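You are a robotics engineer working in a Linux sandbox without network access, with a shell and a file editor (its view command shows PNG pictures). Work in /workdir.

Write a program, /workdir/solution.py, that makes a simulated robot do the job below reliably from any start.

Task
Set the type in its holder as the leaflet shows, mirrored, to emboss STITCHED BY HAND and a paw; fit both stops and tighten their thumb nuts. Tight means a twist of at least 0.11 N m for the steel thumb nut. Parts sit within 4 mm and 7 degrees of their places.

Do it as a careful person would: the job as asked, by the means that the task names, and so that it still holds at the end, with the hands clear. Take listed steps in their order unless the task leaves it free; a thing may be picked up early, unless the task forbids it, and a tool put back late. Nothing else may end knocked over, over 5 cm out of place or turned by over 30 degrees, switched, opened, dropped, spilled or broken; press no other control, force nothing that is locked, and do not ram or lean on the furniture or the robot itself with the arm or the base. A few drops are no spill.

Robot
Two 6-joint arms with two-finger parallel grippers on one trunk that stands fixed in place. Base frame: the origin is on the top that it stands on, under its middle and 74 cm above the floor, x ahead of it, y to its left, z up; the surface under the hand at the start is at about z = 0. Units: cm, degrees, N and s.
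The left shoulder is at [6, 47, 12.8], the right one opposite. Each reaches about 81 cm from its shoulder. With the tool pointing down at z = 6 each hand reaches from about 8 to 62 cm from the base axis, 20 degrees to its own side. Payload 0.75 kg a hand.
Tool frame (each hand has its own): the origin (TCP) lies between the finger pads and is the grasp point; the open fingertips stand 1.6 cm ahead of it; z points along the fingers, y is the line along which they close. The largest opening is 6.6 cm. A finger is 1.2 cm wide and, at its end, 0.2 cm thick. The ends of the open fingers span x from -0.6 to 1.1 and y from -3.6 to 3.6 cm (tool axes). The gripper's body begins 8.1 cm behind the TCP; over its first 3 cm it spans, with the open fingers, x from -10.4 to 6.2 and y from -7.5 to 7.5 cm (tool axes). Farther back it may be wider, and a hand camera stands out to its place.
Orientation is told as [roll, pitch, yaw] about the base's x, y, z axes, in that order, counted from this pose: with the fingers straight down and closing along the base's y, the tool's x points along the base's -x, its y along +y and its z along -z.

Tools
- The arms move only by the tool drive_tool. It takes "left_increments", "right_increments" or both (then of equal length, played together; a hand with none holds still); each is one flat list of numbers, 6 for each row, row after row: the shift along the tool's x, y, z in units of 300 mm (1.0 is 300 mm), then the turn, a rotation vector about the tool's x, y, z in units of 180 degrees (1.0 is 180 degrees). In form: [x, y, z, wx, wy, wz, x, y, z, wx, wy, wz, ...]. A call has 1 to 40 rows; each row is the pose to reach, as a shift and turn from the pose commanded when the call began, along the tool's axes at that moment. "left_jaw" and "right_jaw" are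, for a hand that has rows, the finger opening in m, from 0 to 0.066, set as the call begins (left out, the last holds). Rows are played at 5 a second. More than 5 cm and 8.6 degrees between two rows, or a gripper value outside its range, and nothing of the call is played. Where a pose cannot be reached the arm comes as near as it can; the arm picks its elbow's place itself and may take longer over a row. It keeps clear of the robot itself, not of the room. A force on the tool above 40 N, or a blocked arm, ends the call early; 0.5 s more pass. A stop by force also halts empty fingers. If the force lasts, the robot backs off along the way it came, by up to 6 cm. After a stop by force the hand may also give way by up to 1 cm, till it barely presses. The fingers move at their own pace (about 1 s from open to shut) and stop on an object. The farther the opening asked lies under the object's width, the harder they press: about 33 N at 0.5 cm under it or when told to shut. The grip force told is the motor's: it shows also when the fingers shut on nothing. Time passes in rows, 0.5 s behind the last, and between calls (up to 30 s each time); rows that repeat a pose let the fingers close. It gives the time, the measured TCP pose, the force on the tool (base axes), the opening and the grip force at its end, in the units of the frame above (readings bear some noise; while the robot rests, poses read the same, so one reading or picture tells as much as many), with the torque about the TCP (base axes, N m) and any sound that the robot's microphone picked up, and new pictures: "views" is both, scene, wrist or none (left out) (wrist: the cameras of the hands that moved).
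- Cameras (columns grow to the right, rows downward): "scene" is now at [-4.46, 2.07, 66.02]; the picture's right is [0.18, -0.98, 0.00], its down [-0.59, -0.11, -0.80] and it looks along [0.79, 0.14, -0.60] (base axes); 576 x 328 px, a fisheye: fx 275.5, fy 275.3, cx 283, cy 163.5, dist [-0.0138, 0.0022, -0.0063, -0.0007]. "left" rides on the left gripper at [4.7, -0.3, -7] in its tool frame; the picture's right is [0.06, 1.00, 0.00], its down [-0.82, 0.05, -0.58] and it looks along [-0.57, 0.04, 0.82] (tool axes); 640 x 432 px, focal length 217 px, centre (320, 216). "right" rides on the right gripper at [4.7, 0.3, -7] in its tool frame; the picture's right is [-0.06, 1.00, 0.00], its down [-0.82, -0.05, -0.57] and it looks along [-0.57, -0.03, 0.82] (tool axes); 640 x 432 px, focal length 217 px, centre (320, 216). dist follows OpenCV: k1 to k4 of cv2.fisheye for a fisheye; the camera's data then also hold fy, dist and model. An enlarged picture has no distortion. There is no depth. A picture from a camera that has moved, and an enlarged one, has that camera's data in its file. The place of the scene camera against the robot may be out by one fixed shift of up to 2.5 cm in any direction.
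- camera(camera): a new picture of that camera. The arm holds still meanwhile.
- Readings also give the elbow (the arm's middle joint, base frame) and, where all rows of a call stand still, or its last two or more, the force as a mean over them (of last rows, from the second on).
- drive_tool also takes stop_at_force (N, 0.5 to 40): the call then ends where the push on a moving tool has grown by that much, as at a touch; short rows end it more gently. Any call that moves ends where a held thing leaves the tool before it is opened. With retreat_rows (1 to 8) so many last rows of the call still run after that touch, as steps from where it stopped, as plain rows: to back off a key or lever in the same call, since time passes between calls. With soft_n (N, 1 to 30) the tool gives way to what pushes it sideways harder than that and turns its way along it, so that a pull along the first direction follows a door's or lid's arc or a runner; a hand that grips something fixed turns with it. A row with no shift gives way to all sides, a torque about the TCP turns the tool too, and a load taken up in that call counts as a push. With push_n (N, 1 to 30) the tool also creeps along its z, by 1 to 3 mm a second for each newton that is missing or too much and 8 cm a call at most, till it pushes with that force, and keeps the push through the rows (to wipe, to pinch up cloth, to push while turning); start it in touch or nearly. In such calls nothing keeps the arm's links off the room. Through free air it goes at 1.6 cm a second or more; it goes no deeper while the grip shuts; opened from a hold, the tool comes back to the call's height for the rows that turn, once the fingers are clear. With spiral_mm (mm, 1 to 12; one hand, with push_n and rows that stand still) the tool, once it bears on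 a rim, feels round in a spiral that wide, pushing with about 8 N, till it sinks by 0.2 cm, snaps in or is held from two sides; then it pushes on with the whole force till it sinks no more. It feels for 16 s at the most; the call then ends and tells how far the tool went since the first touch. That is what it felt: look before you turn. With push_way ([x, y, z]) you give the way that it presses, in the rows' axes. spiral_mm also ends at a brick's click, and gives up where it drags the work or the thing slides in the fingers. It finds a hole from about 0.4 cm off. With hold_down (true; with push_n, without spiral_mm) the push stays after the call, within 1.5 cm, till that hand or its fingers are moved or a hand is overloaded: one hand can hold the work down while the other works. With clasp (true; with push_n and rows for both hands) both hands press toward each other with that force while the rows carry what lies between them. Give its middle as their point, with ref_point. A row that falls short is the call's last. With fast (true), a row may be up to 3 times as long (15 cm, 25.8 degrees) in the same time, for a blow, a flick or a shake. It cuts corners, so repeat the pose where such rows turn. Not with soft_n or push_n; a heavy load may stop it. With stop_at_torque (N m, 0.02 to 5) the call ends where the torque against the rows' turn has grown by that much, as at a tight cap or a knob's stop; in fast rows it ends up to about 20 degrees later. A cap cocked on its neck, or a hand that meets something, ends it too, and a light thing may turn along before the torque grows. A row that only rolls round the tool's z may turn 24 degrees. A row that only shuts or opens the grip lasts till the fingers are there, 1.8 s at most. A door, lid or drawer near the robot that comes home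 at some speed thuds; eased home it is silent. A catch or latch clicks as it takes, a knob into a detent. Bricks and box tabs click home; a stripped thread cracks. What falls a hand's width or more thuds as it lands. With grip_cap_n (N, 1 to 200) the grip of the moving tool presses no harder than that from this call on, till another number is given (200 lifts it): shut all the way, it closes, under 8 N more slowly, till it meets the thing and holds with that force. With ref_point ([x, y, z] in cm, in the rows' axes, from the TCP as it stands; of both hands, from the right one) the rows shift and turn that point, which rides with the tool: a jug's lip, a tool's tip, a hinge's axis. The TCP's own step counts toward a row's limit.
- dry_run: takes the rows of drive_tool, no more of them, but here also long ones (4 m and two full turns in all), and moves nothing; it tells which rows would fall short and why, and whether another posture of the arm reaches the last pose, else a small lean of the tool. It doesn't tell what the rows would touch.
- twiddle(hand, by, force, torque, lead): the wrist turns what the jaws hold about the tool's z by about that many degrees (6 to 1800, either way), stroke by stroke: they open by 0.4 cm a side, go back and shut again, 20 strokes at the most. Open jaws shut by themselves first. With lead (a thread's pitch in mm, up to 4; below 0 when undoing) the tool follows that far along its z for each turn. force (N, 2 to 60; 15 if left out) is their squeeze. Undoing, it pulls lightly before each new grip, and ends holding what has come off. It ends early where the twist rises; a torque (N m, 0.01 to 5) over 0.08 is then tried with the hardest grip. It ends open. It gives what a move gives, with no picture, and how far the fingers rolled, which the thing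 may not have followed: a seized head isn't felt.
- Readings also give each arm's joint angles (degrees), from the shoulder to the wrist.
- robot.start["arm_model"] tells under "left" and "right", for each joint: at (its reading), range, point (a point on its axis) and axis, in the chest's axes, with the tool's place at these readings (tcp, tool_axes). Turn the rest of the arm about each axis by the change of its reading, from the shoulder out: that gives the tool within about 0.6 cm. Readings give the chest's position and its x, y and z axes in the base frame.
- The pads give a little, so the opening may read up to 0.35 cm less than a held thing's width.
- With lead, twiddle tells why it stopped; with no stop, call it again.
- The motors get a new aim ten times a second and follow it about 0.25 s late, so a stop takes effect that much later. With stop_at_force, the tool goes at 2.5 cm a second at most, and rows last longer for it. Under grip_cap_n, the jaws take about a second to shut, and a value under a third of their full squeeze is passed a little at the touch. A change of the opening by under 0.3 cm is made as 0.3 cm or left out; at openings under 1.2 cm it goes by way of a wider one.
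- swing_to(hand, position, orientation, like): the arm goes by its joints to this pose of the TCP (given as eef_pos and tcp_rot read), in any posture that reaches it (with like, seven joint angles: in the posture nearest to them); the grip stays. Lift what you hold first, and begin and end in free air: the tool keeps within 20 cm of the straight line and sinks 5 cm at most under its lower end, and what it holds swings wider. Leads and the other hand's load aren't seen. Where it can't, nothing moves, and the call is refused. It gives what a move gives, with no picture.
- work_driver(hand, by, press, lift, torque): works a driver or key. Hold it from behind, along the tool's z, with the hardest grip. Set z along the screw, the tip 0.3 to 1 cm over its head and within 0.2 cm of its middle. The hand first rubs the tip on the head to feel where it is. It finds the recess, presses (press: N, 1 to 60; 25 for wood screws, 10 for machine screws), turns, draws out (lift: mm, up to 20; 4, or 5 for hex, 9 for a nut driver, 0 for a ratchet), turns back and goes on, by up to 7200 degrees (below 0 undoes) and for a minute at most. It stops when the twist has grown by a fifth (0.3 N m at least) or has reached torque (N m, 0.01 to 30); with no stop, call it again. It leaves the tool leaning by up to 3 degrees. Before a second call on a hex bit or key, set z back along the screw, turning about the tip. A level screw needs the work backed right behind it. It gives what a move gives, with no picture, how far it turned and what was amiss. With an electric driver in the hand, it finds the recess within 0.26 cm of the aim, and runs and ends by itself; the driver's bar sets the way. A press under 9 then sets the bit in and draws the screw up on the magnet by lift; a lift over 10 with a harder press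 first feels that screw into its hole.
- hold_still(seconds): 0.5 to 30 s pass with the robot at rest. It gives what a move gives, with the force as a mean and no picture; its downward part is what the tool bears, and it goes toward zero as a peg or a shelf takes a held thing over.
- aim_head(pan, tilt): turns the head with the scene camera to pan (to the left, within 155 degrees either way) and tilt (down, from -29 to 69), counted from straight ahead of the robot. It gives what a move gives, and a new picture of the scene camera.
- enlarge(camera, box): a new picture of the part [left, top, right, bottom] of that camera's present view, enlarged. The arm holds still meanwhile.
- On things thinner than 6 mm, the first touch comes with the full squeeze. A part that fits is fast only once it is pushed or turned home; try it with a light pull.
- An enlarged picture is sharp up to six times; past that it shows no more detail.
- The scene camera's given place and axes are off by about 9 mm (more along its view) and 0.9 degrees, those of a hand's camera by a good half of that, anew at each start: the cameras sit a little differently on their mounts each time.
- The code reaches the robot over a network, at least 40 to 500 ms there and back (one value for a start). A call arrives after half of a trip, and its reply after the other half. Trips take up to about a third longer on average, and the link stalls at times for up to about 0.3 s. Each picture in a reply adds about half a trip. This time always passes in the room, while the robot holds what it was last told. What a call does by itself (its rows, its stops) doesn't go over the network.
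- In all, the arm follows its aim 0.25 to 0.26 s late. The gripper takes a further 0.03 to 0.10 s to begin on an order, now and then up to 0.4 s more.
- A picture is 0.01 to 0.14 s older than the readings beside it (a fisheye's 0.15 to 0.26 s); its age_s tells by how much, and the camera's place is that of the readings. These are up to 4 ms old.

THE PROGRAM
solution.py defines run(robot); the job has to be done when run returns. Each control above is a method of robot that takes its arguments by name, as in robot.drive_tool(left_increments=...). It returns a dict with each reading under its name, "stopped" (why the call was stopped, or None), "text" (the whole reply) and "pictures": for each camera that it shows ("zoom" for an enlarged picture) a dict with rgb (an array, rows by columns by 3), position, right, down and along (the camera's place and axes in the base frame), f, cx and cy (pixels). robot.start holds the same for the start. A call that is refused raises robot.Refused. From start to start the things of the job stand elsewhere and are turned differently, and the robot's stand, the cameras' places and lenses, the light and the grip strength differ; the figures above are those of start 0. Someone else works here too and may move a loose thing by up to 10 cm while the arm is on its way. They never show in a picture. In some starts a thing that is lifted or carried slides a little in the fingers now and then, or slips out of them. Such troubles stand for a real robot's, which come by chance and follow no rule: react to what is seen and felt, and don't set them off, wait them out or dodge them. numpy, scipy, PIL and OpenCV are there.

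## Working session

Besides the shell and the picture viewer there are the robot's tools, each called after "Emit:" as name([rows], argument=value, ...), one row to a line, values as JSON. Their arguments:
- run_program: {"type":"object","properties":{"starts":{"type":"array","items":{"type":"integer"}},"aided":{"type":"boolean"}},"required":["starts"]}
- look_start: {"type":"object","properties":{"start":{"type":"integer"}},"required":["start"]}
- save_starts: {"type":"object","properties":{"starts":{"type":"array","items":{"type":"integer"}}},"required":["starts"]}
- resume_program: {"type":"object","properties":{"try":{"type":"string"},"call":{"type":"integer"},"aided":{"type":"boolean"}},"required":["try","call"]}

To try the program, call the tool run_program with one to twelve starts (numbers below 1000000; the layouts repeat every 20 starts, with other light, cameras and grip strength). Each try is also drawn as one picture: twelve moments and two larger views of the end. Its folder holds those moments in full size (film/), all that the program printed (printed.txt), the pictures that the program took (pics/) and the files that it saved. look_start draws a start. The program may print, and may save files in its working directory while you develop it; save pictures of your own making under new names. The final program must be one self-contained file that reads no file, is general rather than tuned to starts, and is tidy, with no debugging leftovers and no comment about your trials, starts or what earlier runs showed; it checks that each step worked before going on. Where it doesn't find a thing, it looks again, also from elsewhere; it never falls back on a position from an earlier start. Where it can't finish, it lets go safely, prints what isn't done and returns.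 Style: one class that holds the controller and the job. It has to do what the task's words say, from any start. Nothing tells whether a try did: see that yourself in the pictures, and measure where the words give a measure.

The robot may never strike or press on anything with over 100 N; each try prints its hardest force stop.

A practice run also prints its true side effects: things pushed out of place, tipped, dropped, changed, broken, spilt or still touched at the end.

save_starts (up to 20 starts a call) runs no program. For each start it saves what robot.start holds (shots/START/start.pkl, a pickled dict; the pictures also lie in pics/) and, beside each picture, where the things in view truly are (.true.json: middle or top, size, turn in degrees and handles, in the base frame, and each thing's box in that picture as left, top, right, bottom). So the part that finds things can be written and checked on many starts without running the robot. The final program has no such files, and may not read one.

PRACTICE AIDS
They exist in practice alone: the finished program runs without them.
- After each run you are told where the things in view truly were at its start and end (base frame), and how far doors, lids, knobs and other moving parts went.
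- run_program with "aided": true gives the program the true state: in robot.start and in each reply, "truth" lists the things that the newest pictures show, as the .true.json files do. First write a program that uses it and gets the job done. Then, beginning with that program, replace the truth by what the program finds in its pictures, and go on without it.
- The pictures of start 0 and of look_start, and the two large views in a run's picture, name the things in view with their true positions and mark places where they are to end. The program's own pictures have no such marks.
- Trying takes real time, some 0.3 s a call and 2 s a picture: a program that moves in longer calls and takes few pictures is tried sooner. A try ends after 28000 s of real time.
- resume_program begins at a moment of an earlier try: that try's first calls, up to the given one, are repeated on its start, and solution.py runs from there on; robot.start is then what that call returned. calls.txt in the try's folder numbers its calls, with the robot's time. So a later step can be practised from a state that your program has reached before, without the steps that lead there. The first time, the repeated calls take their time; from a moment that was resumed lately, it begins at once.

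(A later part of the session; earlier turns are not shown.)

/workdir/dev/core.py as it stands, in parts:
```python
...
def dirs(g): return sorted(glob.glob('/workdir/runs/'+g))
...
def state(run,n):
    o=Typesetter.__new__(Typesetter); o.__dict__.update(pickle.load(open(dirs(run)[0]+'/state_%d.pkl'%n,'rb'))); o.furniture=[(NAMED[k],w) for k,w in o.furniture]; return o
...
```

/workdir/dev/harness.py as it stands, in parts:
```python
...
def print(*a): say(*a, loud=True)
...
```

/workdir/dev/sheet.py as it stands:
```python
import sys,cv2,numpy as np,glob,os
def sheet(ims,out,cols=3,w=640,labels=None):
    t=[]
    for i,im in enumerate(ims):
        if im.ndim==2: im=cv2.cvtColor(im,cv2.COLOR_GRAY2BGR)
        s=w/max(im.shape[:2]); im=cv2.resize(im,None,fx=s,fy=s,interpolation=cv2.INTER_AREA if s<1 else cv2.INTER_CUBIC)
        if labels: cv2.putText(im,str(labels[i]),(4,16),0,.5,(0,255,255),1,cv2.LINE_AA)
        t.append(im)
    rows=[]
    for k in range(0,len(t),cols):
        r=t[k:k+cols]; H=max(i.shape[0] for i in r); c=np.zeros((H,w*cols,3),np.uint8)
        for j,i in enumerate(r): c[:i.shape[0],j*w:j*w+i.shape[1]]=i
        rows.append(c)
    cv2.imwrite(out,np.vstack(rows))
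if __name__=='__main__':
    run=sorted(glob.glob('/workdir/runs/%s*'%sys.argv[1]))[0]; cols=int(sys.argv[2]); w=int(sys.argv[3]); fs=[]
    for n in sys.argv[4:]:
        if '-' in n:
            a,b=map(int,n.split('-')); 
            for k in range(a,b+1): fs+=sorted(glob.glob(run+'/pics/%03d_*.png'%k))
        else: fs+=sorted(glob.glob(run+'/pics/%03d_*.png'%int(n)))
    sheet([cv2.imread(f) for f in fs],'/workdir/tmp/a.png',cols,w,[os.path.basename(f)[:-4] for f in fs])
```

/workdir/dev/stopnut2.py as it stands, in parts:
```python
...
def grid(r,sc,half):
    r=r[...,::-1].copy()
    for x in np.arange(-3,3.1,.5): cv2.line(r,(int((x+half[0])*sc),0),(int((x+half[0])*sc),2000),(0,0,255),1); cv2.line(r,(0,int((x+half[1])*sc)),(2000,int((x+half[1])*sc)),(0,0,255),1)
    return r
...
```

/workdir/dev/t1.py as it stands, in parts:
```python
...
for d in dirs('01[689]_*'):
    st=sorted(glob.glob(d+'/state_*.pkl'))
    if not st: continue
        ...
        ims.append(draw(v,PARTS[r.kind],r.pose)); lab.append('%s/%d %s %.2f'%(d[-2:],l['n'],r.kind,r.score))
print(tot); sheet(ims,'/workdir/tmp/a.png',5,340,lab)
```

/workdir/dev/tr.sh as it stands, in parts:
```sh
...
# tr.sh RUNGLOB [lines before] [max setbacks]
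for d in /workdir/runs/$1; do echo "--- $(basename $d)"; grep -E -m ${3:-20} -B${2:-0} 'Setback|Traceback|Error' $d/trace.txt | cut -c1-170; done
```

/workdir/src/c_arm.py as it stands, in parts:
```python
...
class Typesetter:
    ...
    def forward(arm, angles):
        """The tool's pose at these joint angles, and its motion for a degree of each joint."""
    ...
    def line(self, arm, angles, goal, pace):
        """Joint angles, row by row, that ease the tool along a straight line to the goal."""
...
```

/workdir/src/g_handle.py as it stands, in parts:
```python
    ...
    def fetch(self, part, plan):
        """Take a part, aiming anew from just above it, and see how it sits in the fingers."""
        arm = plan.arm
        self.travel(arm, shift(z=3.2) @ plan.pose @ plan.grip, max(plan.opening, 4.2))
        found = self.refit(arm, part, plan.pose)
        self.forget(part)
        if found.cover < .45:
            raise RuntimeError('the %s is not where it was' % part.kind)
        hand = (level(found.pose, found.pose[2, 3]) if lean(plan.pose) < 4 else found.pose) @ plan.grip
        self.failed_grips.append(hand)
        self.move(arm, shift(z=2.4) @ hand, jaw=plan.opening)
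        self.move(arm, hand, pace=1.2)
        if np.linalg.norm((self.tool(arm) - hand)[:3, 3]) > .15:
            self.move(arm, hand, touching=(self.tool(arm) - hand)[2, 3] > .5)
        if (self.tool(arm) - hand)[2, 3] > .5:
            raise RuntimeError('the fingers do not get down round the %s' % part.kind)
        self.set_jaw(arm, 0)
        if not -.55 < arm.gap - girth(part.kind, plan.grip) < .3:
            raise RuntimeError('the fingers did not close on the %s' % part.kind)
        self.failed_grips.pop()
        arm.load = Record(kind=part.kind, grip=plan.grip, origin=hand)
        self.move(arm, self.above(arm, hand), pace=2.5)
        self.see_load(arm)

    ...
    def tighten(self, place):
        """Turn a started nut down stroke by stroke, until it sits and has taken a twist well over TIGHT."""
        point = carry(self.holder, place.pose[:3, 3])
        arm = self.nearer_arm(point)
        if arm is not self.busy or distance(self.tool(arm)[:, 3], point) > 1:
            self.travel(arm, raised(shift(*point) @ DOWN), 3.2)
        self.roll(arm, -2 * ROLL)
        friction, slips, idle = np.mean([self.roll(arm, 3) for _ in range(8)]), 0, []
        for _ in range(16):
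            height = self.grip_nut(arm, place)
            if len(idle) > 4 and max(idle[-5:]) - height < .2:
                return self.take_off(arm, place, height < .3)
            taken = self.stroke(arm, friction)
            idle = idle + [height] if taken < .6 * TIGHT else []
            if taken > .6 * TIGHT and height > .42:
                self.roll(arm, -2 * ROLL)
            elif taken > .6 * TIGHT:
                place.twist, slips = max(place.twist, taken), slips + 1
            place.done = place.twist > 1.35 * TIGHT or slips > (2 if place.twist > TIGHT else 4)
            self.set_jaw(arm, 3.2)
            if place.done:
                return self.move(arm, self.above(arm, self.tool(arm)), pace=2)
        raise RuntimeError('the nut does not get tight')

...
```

View /workdir/runs/021_start70/film.png

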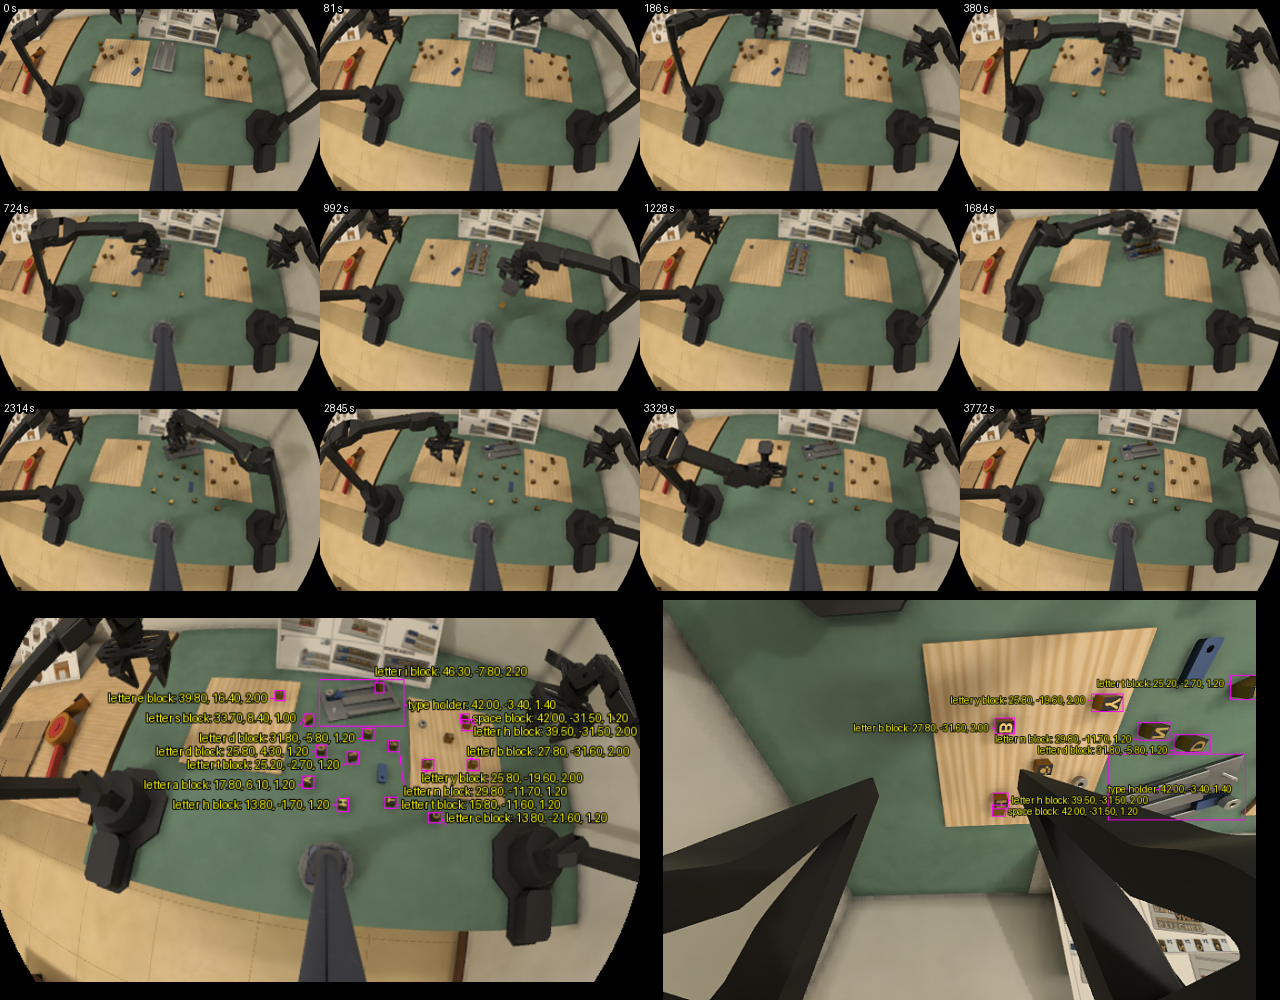

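```bash
cd /workdir && cat > dev/t2.py <<'EOF'
from core import *
import re
def moves(d):
    out=[]
    with open(d+'/moves.pkl','rb') as f:
        while True:
            try: out.append(pickle.load(f))
            except EOFError: return out
if __name__=='__main__':
  for d in dirs('021_*'):
    o=state(d.split('/')[-1],int(glob.glob(d+'/state_*.pkl')[0].split('_')[-1][:-4])); A={a.name:a for a in o.arms}
    M=[m for m in moves(d) if m['by']=='grip_nut']
    S=[(int(l.split()[0]),[float(x) for x in re.findall(r'-?\d+\.\d*',l[l.index('['):l.rindex(']')])]) for l in open(d+'/trace.txt') if ' stroke ' in l]
    row=[]
    for n,v in S:
        m=[m for m in M if m['n']<n][-1]; a=A[m['arm']]; z=lambda q:o.forward(a,q)[0][2,3]
        nxt=[k for k in M if k['n']>n and k['n']<n+8]
        row.append('%d/%d/%d/%s'%tuple([round(100*x) for x in (z(m['last'])-z(m['goal']), v[2]-z(m['last']), v[5])]+[round(100*(z(nxt[0]['first'])-v[2]-v[5])) if nxt else '-']))
    print(d[-2:],' '.join(row[:9]))
EOF
python dev/t2.py; grep -B3 -A12 "Setback: the holder" runs/021_start75/trace.txt | cut -c1-170
```

```text
61 -20/-2/-11/-12 -4/-3/-9/1 -13/0/-6/-6 -10/-1/-10/-1 -9/-11/-10/-4 -1/-8/-10/-7 -3/-5/-10/-8 24/-19/-6/- 6/14/-11/-5
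63 -1/-1/-9/5 4/-9/-9/-3 -3/-4/-8/-3 2/6/-9/-2 4/-2/-9/-3 2/-7/-8/-3 -4/-4/-6/- 4/-5/-11/7 -7/-3/-13/-1
68 2/-10/-7/-5 -1/-9/-10/1 0/-11/-7/-2 -5/-6/-8/-2 1/-11/-7/-3 -1/-14/-6/- -7/-7/-10/-4 6/-12/-10/0 2/-5/-9/-3
69 17/0/-15/-4 -15/-4/-9/-25 11/4/-10/15 -27/13/-12/-20 -9/15/-13/-37 41/1/-6/-52 10/10/-6/- 1/-10/-11/-12 -17/-14/-10/-6
70 -25/-24/-10/-
71 -14/-5/-9/0 -5/-6/-8/-3 -2/-3/-8/0 -2/-12/-7/-3 -13/-19/-6/-2 -6/-7/-9/- -6/-1/-11/-3 5/4/-12/-3 -7/2/-9/-3
73 2/-46/-9/12 -6/-17/-9/-14 5/11/-11/-14 -10/-29/-9/9 19/7/-16/-16 -26/-3/-7/- 1/-3/-9/-16 3/-13/-11/-3 0/-2/-11/-7
75 -9/-6/-10/-5 -2/-12/-10/-4 4/-14/-14/-19 -3/-5/-11/-13 -40/1/-1/- -6/-4/-7/-9 -2/-7/-1/- -11/-10/-11/-13 8/-5/-11/-9
77 16/7/-8/-12 -3/-4/-8/-4 -6/-11/-8/-2 -12/-10/-7/3 -7/-5/-8/-3 2/-6/-5/- 1/-4/-9/2 -3/-13/-6/-2 -1/0/-9/-4
78 29/-8/-9/-5 24/-4/-10/5 -8/-10/-9/8 -7/-19/-7/6 23/0/-12/-9 -14/19/-10/-19 56/0/-5/- -23/21/-11/-46 -13/6/-8/-12
81 -15/-3/-10/-6 -14/-2/-11/6 -12/-8/-10/-18 -6/-17/-8/-6 21/7/-12/-20 1/-14/-10/-18 4/-3/-9/- -12/-2/-1/-8 6/-5/-4/-4
88 10/-1/-9/-5 14/8/-12/-5 -6/3/-11/-6 8/7/-8/-6 -16/1/-5/-2 22/3/-9/-5 1/0/-4/- -3/-3/-7/-3 -2/-9/-4/-6
1109  1412   stroke 0.023 fr 0.021 grip 25 gap 1.88 [40.7  -6.99  3.84] [-0.    0.08 -0.11] 2 5 3 0 3 3 1 5 4 4 5 -4 1 4 2 2
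1113  1417  fitted nut [-0.06 -0.01  0.31 -0.43  0.68  0.15] c0.70
1140  1447   stroke 0.073 fr 0.021 grip 25 gap 1.89 [40.46 -7.11  3.44] [ 0.07 -0.14 -0.01] 4 1 6 5 2 3 5 4 6 1 7 7 5 11 .11 .3 .7 .9 .8 .11 .7 .6 .7
1143  1452 Setback: the holder is not where it was
1150  1467   spot [33.15 -6.47] 168 [ 0.16  2.14 -0.02 -0.11  1.16 -8.34]
1153  1471   examine [ 29.8  -15.59   1.4 ] None
1153  1471  look_round [40.64 -7.09  1.83] leads 1
1156  1475  fitted S [-0.   -0.03  0.03 -0.64  0.04 -0.04] c0.69
1158  1475  fitted T [-0.   -0.05  0.03 -0.24  0.17 -0.09] c0.57
1160  1475  fitted I [-0.03 -0.01  0.01 -0.53  0.72 -0.22] c0.56
1162  1475  fitted T [ 0.01 -0.05  0.02 -0.2   0.04  0.02] c0.56
1165  1480  fitted C [ 0.06 -0.02  0.02  0.02 -0.58  0.25] c0.65
1167  1480  fitted H [ 0.02 -0.   -0.01 -0.25 -0.58  0.58] c0.68
1169  1480  fitted E [-0.02 -0.03  0.01 -0.43  0.63  0.44] c0.79
1171  1480  fitted D [-0.05 -0.02  0.01 -0.36 -0.07  0.12] c0.82
1174  1485  fitted B [ 0.02  0.    0.12  0.31 -0.14 -0.05] c0.70
```

```bash
cd /workdir && cat > dev/t3.py <<'EOF'
from t2 import *
d=dirs('021_start78')[0]; o=state('021_start78',int(glob.glob(d+'/state_*.pkl')[0].split('_')[-1][:-4])); A={a.name:a for a in o.arms}
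for run,a,b in (('78',1130,1400),('69',1230,1420)):
  for m in moves(dirs('021_start'+run)[0]):
    if a<m['n']<b and m['by'] in('grip_nut',):
        print(m['n'],m['arm'][0],m['count'],'trav',(m['goal']-m['first'])[:3],'way',m['way'][:3],'off0',(m['first']-m['aim0'])[:3],'off',(m['last']-m['aim'])[:3],'miss',(m['last']-m['goal'])[:3],'b',m['bias'][:3],'s',m['slack'][:3],'q',m['goal'][1:3].round())
EOF
python dev/t3.py | cut -c1-230
```

```text
1131 r 2 trav [ 0.07 -0.28  0.83] way [1. 1. 1.] off0 [0.01 0.83 0.45] off [-0.18  0.37 -0.08] miss [-0.06  0.36 -0.69] b [ 0.08 -0.16  1.  ] s [1.13 1.12 1.45] q [53. 42.]
1132 r 1 trav [ 0.06 -0.36  0.69] way [ 1. -1.  1.] off0 [-0.18  0.37 -0.08] off [-0.2   3.24 -0.38] miss [-0.07  0.11 -0.66] b [0.08 0.02 0.7 ] s [1.13 1.08 1.51] q [53. 42.]
1160 r 2 trav [ 0.14 -0.05  0.42] way [1. 1. 1.] off0 [-0.    0.66  0.42] off [-0.22  0.45 -0.23] miss [-0.09  0.17 -0.18] b [0.08 0.08 0.4 ] s [1.13 1.09 1.57] q [53. 41.]
1183 r 2 trav [ 0.1  -0.63  1.  ] way [1. 1. 1.] off0 [0.03 0.64 0.4 ] off [-0.16  0.12  0.29] miss [-0.03 -0.16  0.44] b [0.08 0.08 0.32] s [1.13 1.09 1.59] q [53. 42.]
1208 r 2 trav [ 0.15 -0.38  0.39] way [1. 1. 1.] off0 [-0.01  0.77  0.36] off [-0.16  0.68 -0.71] miss [-0.03  0.5  -0.81] b [ 0.08 -0.    0.53] s [1.13 1.11 1.54] q [53. 42.]
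1209 r 1 trav [ 0.03 -0.5   0.81] way [ 1. -1.  1.] off0 [-0.16  0.68 -0.71] off [-0.19  3.13 -0.31] miss [-0.06 -0.19 -0.07] b [0.08 0.25 0.23] s [1.13 1.06 1.6 ] q [53. 42.]
1234 r 2 trav [ 0.08 -0.48  1.13] way [1. 1. 1.] off0 [-0.01  0.81  0.45] off [-0.2   1.   -1.27] miss [-0.07  0.58 -1.  ] b [0.08 0.15 0.2 ] s [1.13 1.04 1.61] q [52. 43.]
1235 r 1 trav [ 0.07 -0.58  1.  ] way [ 1. -1.  1.] off0 [-0.2   1.   -1.27] off [-0.13  3.28 -0.1 ] miss [-0.   -0.13  0.5 ] b [ 0.08  0.44 -0.1 ] s [1.13 0.98 1.67] q [52. 43.]
1260 r 2 trav [ 0.09  0.1  -0.42] way [1. 1. 1.] off0 [-0.04  0.88  0.61] off [-0.12 -0.09  0.9 ] miss [ 0.01 -0.84  1.22] b [0.08 0.38 0.15] s [1.13 0.97 1.62] q [52. 43.]
1261 r 1 trav [-0.01  0.84 -1.22] way [ 1.  1. -1.] off0 [-0.12 -0.09  0.9 ] off [-0.1   0.39  1.11] miss [ 0.02 -0.36 -0.39] b [0.08 0.38 0.45] s [1.13 0.97 1.56] q [52. 43.]
1318 l 2 trav [-0.38 -1.5   7.83] way [-1.  1.  1.] off0 [0.08 0.73 1.15] off [ 0.03  0.58 -0.14] miss [-0.27  0.36 -0.41] b [ 0.13 -0.08  0.44] s [0.95 1.02 0.98] q [51. 44.]
1319 l 1 trav [ 0.27 -0.36  0.41] way [ 1. -1.  1.] off0 [ 0.03  0.58 -0.14] off [-0.02  3.28  0.08] miss [0.16 0.22 0.03] b [-0.01  0.1   0.24] s [0.93 0.99 1.02] q [51. 44.]
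1342 l 2 trav [-0.1  -0.25 -0.5 ] way [-1.  1.  1.] off0 [-0.01  0.85  0.9 ] off [-0.03  0.38 -0.1 ] miss [-0.26 -0.15 -0.17] b [0.07 0.21 0.26] s [0.91 1.01 1.02] q [51. 44.]
1343 l 1 trav [0.26 0.15 0.17] way [1. 1. 1.] off0 [-0.03  0.38 -0.1 ] off [-0.26  0.85 -0.39] miss [-0.16  0.32 -0.36] b [0.07 0.21 0.17] s [0.91 1.01 1.04] q [51. 44.]
1366 l 2 trav [ 0.02 -1.04  1.5 ] way [0. 1. 1.] off0 [0.07 0.84 0.4 ] off [-0.    0.15  0.4 ] miss [ 0.01 -0.38  0.43] b [-0.01  0.21  0.17] s [0.93 1.01 1.04] q [51. 45.]
1367 l 1 trav [-0.01  0.38 -0.43] way [ 0.  1. -1.] off0 [-0.    0.15  0.4 ] off [-0.01 -0.08  1.57] miss [-0.   -0.37  0.41] b [-0.01  0.03  0.38] s [0.93 1.04 0.99] q [51. 45.]
1390 l 2 trav [-0.   -0.13  0.2 ] way [0. 1. 1.] off0 [0.   0.77 0.48] off [ 0.01  0.51 -0.34] miss [ 0.02  0.46 -0.74] b [-0.01 -0.16  0.59] s [0.93 1.08 1.04] q [51. 45.]
1391 l 1 trav [-0.02 -0.46  0.74] way [ 0. -1.  1.] off0 [ 0.01  0.51 -0.34] off [-0.03  3.15 -0.03] miss [-0.02  0.22 -0.42] b [-0.01 -0.16  0.59] s [0.93 1.08 1.04] q [51. 45.]
1248 l 2 trav [-0.06 -0.75  0.62] way [-1.  1.  1.] off0 [-0.03  0.86  0.79] off [0.06 0.57 0.28] miss [-0.1  -0.02  0.58] b [-0.04  0.07  0.06] s [1.08 0.85 1.37] q [51. 45.]
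1249 l 1 trav [ 0.1   0.02 -0.58] way [ 1.  1. -1.] off0 [0.06 0.57 0.28] off [-0.28  0.57  1.08] miss [-0.04 -0.01 -0.19] b [-0.04  0.06  0.35] s [1.08 0.85 1.31] q [51. 45.]
1272 l 2 trav [0.01 0.01 0.6 ] way [0. 1. 1.] off0 [-0.02  0.76  0.26] off [-0.03  0.55  0.51] miss [ 0.01 -0.03  0.58] b [-0.04  0.06  0.25] s [1.08 0.85 1.29] q [51. 45.]
1295 l 2 trav [-0.05 -0.48  0.13] way [-1.  1.  1.] off0 [0.01 0.9  0.81] off [0.12 0.47 0.23] miss [-0.04 -0.11 -0.01] b [-0.04  0.06  0.54] s [1.08 0.85 1.24] q [51. 46.]
1296 l 1 trav [0.04 0.11 0.01] way [-1.  1.  1.] off0 [0.12 0.47 0.23] off [0.07 0.53 0.38] miss [-0.08  0.02  0.13] b [-0.04  0.01  0.54] s [1.08 0.87 1.24] q [51. 46.]
1319 l 2 trav [ 0.03 -0.78  0.82] way [0. 1. 1.] off0 [-0.03  0.97  0.85] off [-0.07  0.31  0.87] miss [-0.03 -0.2   0.62] b [-0.04  0.01  0.54] s [1.08 0.87 1.24] q [50. 47.]
1320 l 1 trav [ 0.03  0.2  -0.62] way [ 0.  1. -1.] off0 [-0.07  0.31  0.87] off [-0.03  0.39  0.91] miss [ 0.    0.01 -0.8 ] b [-0.04 -0.09  0.84] s [1.08 0.89 1.18] q [50. 47.]
1343 l 2 trav [-0.06 -0.99  1.64] way [-1.  1.  1.] off0 [0.01 1.17 0.67] off [0.06 0.44 0.17] miss [-0.1   0.06 -0.13] b [-0.04 -0.09  0.54] s [1.08 0.89 1.12] q [50. 47.]
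1344 l 1 trav [ 0.1  -0.06  0.13] way [ 1. -1.  1.] off0 [0.06 0.44 0.17] off [-0.17  2.86 -0.19] miss [ 0.06  0.12 -0.42] b [-0.04 -0.07  0.47] s [1.08 0.88 1.13] q [50. 47.]
1403 l 2 trav [-0.19  2.61  3.03] way [-1.  1.  1.] off0 [-0.06  2.2   0.49] off [ 0.03  0.31 -0.02] miss [-0.13 -0.05  0.07] b [-0.04 -0.03  0.12] s [1.08 0.91 1.06] q [39. 67.]
```

```bash
cd /workdir && cat > dev/t3.py <<'EOF'
from t2 import *
import matplotlib; matplotlib.use('Agg'); import matplotlib.pyplot as P
fig,ax=P.subplots(4,6,figsize=(22,13))
for i,run in enumerate(('78','69','68','73')):
  M=[m for m in moves(dirs('021_start'+run)[0]) if m['goal'] is not None and not m['kw'].get('touching') and m['count']==1]
  for k,arm in enumerate(('left','right')):
    S=[m for m in M if m['arm']==arm]
    for j in range(3):
        t=np.array([(m['goal']-m['first'])[j] for m in S]); off=np.array([(m['last']-m['aim'])[j] for m in S]); e=np.array([m['goal'][2] for m in S])
        a=ax[i,3*k+j]; a.scatter(np.arcsinh(t*2),off,c=e,s=14,cmap='jet',vmin=35,vmax=110); a.set_title('%s %s joint %d'%(run,arm,j)); a.grid()
P.tight_layout(); P.savefig('/workdir/tmp/a.png',dpi=80)
EOF
python dev/t3.py
```

```text
Traceback (most recent call last):
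  File "/workdir/dev/t3.py", line 2, in <module>
    import matplotlib; matplotlib.use('Agg'); import matplotlib.pyplot as P
    ^^^^^^^^^^^^^^^^^
ModuleNotFoundError: No module named 'matplotlib'
```

View /workdir/tmp/a.png

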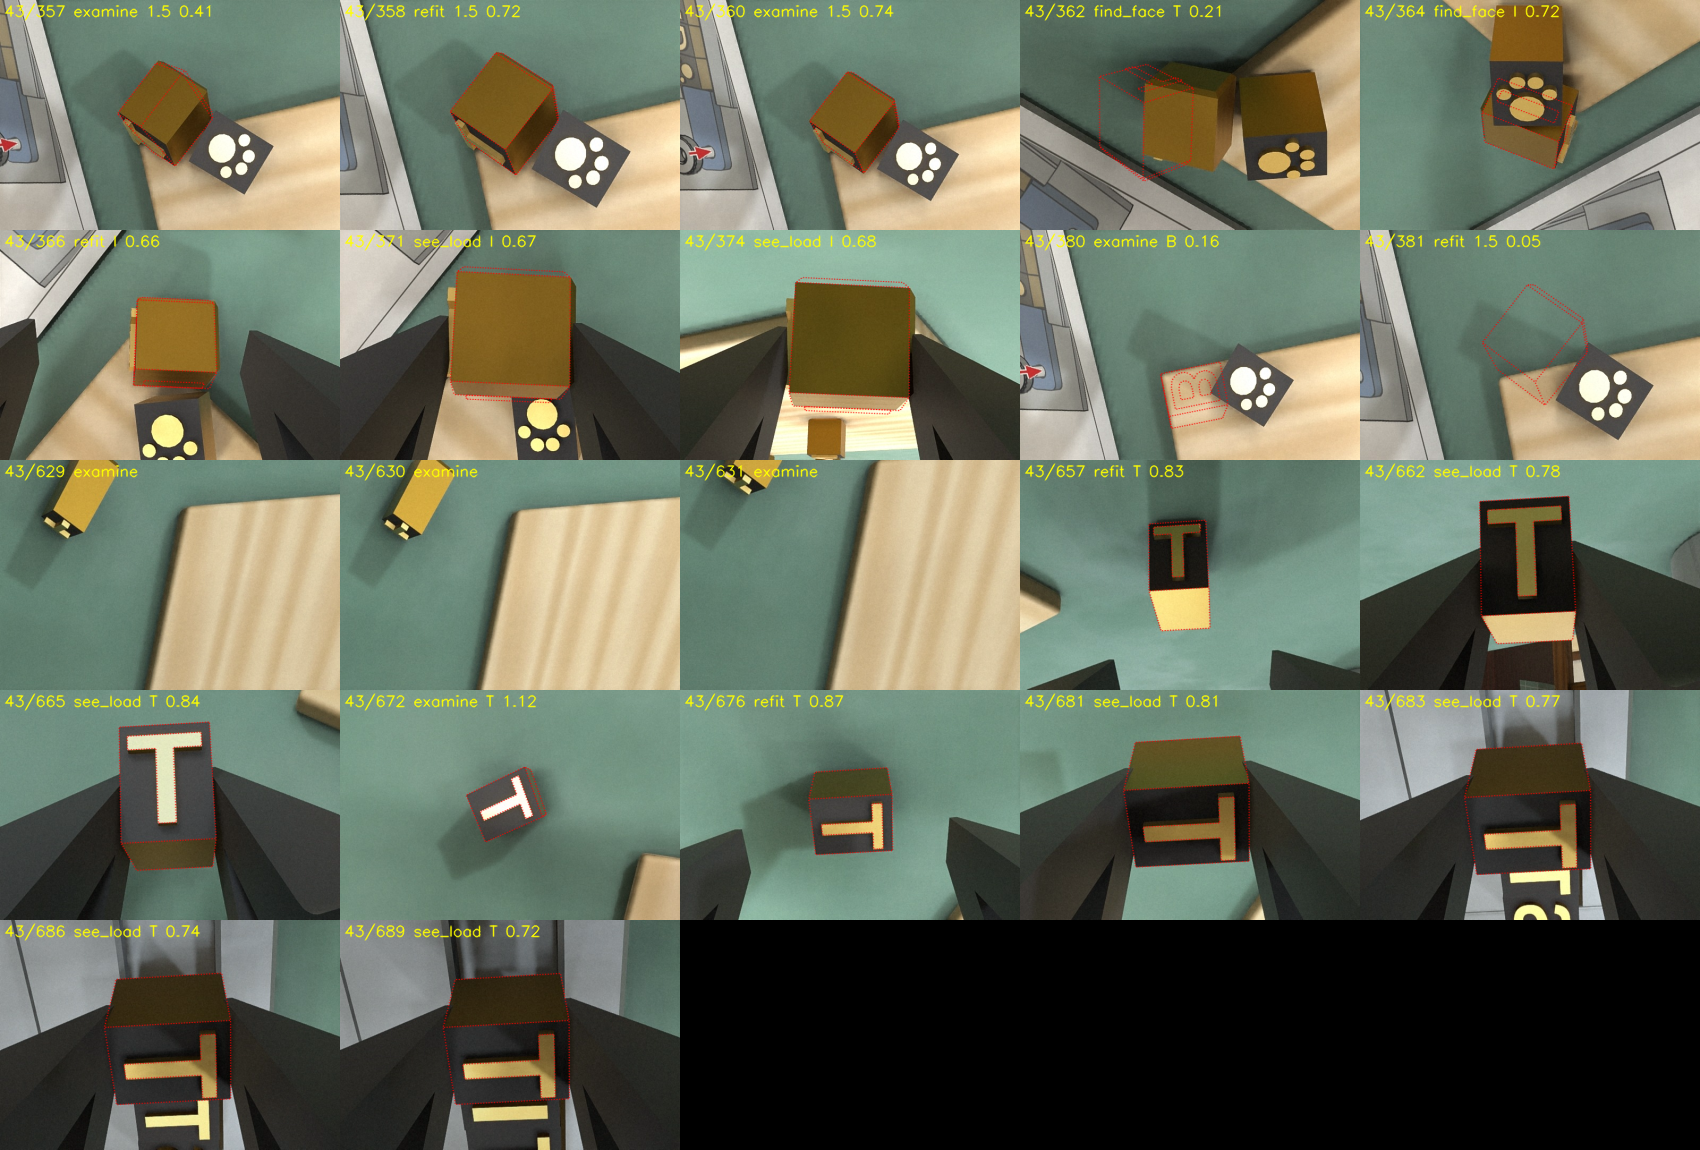

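```bash
cd /workdir && cat > dev/t3.py <<'EOF'
from t2 import *
def scat(x,y,c,title,xr,yr,w=400,h=300):
    im=np.full((h,w,3),255,np.uint8); X=lambda v:int((v-xr[0])/(xr[1]-xr[0])*w); Y=lambda v:int(h-(v-yr[0])/(yr[1]-yr[0])*h)
    for g in range(int(np.ceil(yr[0])),int(yr[1])+1): cv2.line(im,(0,Y(g)),(w,Y(g)),(200,200,200) if g else (90,90,90))
    cv2.line(im,(X(0),0),(X(0),h),(90,90,90))
    col=cv2.applyColorMap(np.uint8(np.clip(c,0,1)*255)[:,None],cv2.COLORMAP_JET)[:,0]
    for a,b,k in zip(x,y,col): cv2.circle(im,(X(a),Y(b)),2,k.tolist(),-1)
    cv2.putText(im,title,(3,14),0,.5,(0,0,0)); cv2.rectangle(im,(0,0),(w-1,h-1),(0,0,0)); return im
if __name__=='__main__':
  rows=[]
  for i,run in enumerate(('78','69','68','73')):
    M=[m for m in moves(dirs('021_start'+run)[0]) if m['goal'] is not None and not m['kw'].get('touching') and m['count']==1]; row=[]
    for k,arm in enumerate(('left','right')):
        S=[m for m in M if m['arm']==arm]
        for j in (1,2):
            t=np.array([(m['goal']-m['first'])[j] for m in S]); off=np.array([(m['last']-m['aim'])[j] for m in S]); e=np.array([m['goal'][2] for m in S])
            row.append(scat(np.arcsinh(t*2),off,(e-35)/75,'%s %s j%d'%(run,arm,j),(-4.5,4.5),(-.8,4) if j==1 else (-1.8,2.2)))
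    rows.append(np.hstack(row))
  cv2.imwrite('/workdir/tmp/a.png',np.vstack(rows))
EOF
python dev/t3.py
```

```text
(no output)
```

View /workdir/tmp/a.png

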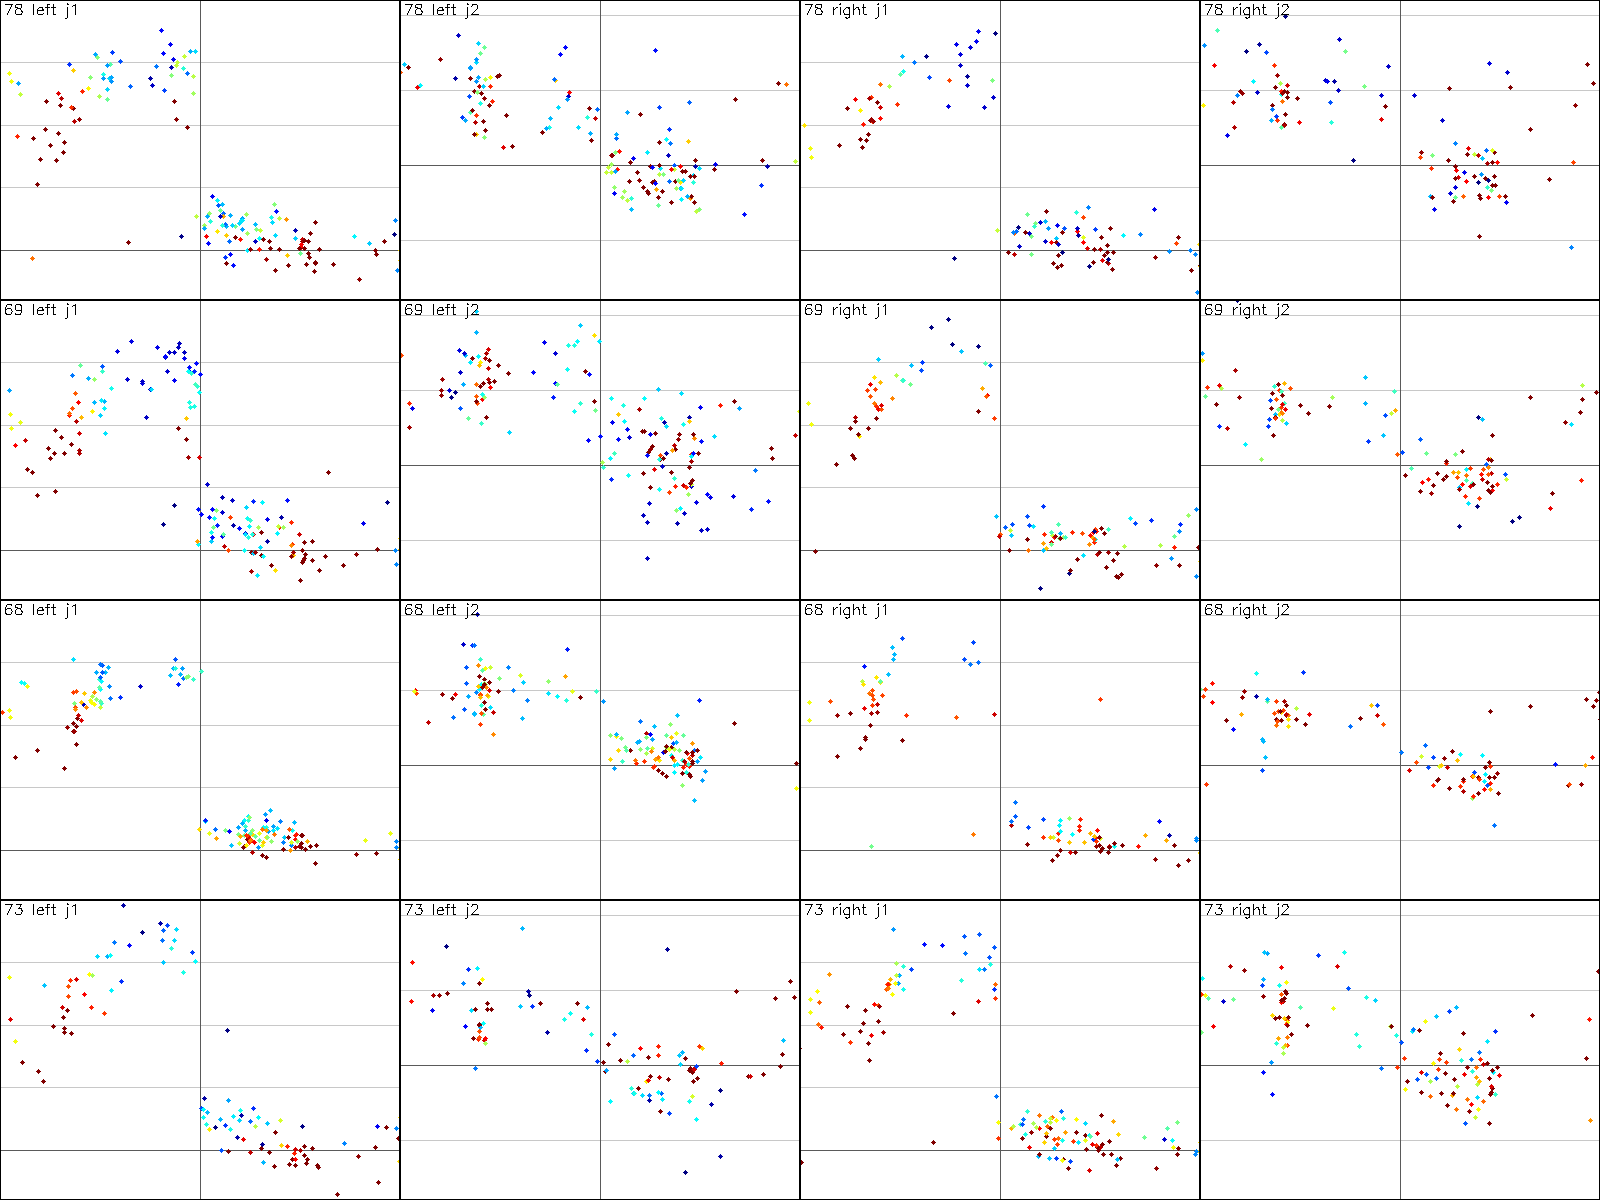

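```bash
cd /workdir && cat > dev/t4.py <<'EOF'
from t3 import *
rows=[]
for run,arm in (('69','left'),('78','right'),('73','right'),('68','left')):
    M=[m for m in moves(dirs('021_start'+run)[0]) if m['goal'] is not None and not m['kw'].get('touching') and m['arm']==arm and m['n']>80]
    row=[]
    for j in (2,):
        S=[m for m in M if abs((m['goal']-m['first'])[j])>.5 or m['count']>1]
        way=np.array([m['way'][j] for m in S]); q=np.array([m['last'][j] for m in S]); off=np.array([(m['last']-m['aim'])[j] for m in S]); n=np.array([m['n'] for m in S])
        off1=np.array([(m['last']-m['aim'])[1] for m in S]); w1=np.array([m['way'][1] for m in S]); q1=np.array([m['last'][1] for m in S])
        A=np.c_[way,np.ones(len(S)),q,way*q]; r=off-A@np.linalg.lstsq(A,off,rcond=None)[0]
        B=np.c_[w1,np.ones(len(S)),q,w1*q,q1,w1*q1]; r1=off1-B@np.linalg.lstsq(B,off1,rcond=None)[0]
        best=[]
        for name,qq,rr,ww in (('e',q,r,way),('e*w',q,r*way,way),('s',q1,r1,w1),('s*w',q1,r1*w1,w1)):
            per=np.geomspace(.3,60,4000); p=abs(np.exp(2j*np.pi*qq[None]/per[:,None])@rr)**2/len(rr)**2*2/rr.var()
            best.append('%s per %.2f expl %.2f'%(name,per[p.argmax()],p.max()))
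        print(run,arm,len(S),'sd %.2f %.2f'%(r.std(),r1.std()),'ac1 %.2f %.2f'%(np.corrcoef(r[1:],r[:-1])[0,1],np.corrcoef(r1[1:],r1[:-1])[0,1]),'cross %.2f'%np.corrcoef(r,r1)[0,1],best)
        row+=[scat(n,r,(way+1)/2,run+' elbow vs call',(0,1700),(-1.5,1.5),800),scat(q,r,(way+1)/2,'vs angle',(30,130),(-1.5,1.5),800)]
    rows.append(np.hstack(row))
cv2.imwrite('/workdir/tmp/a.png',np.vstack(rows))
EOF
python dev/t4.py
```

```text
69 left 218 sd 0.54 0.30 ac1 0.37 0.25 cross -0.78 ['e per 0.31 expl 0.10', 'e*w per 41.57 expl 0.06', 's per 0.37 expl 0.06', 's*w per 0.54 expl 0.08']
78 right 163 sd 0.46 0.27 ac1 -0.01 0.15 cross -0.75 ['e per 1.66 expl 0.08', 'e*w per 0.54 expl 0.09', 's per 1.01 expl 0.08', 's*w per 2.45 expl 0.09']
73 right 167 sd 0.39 0.23 ac1 0.19 0.27 cross -0.74 ['e per 0.51 expl 0.09', 'e*w per 0.36 expl 0.09', 's per 0.30 expl 0.08', 's*w per 1.84 expl 0.07']
68 left 222 sd 0.26 0.15 ac1 0.08 0.12 cross -0.65 ['e per 33.81 expl 0.07', 'e*w per 1.12 expl 0.05', 's per 0.36 expl 0.06', 's*w per 1.63 expl 0.06']
```

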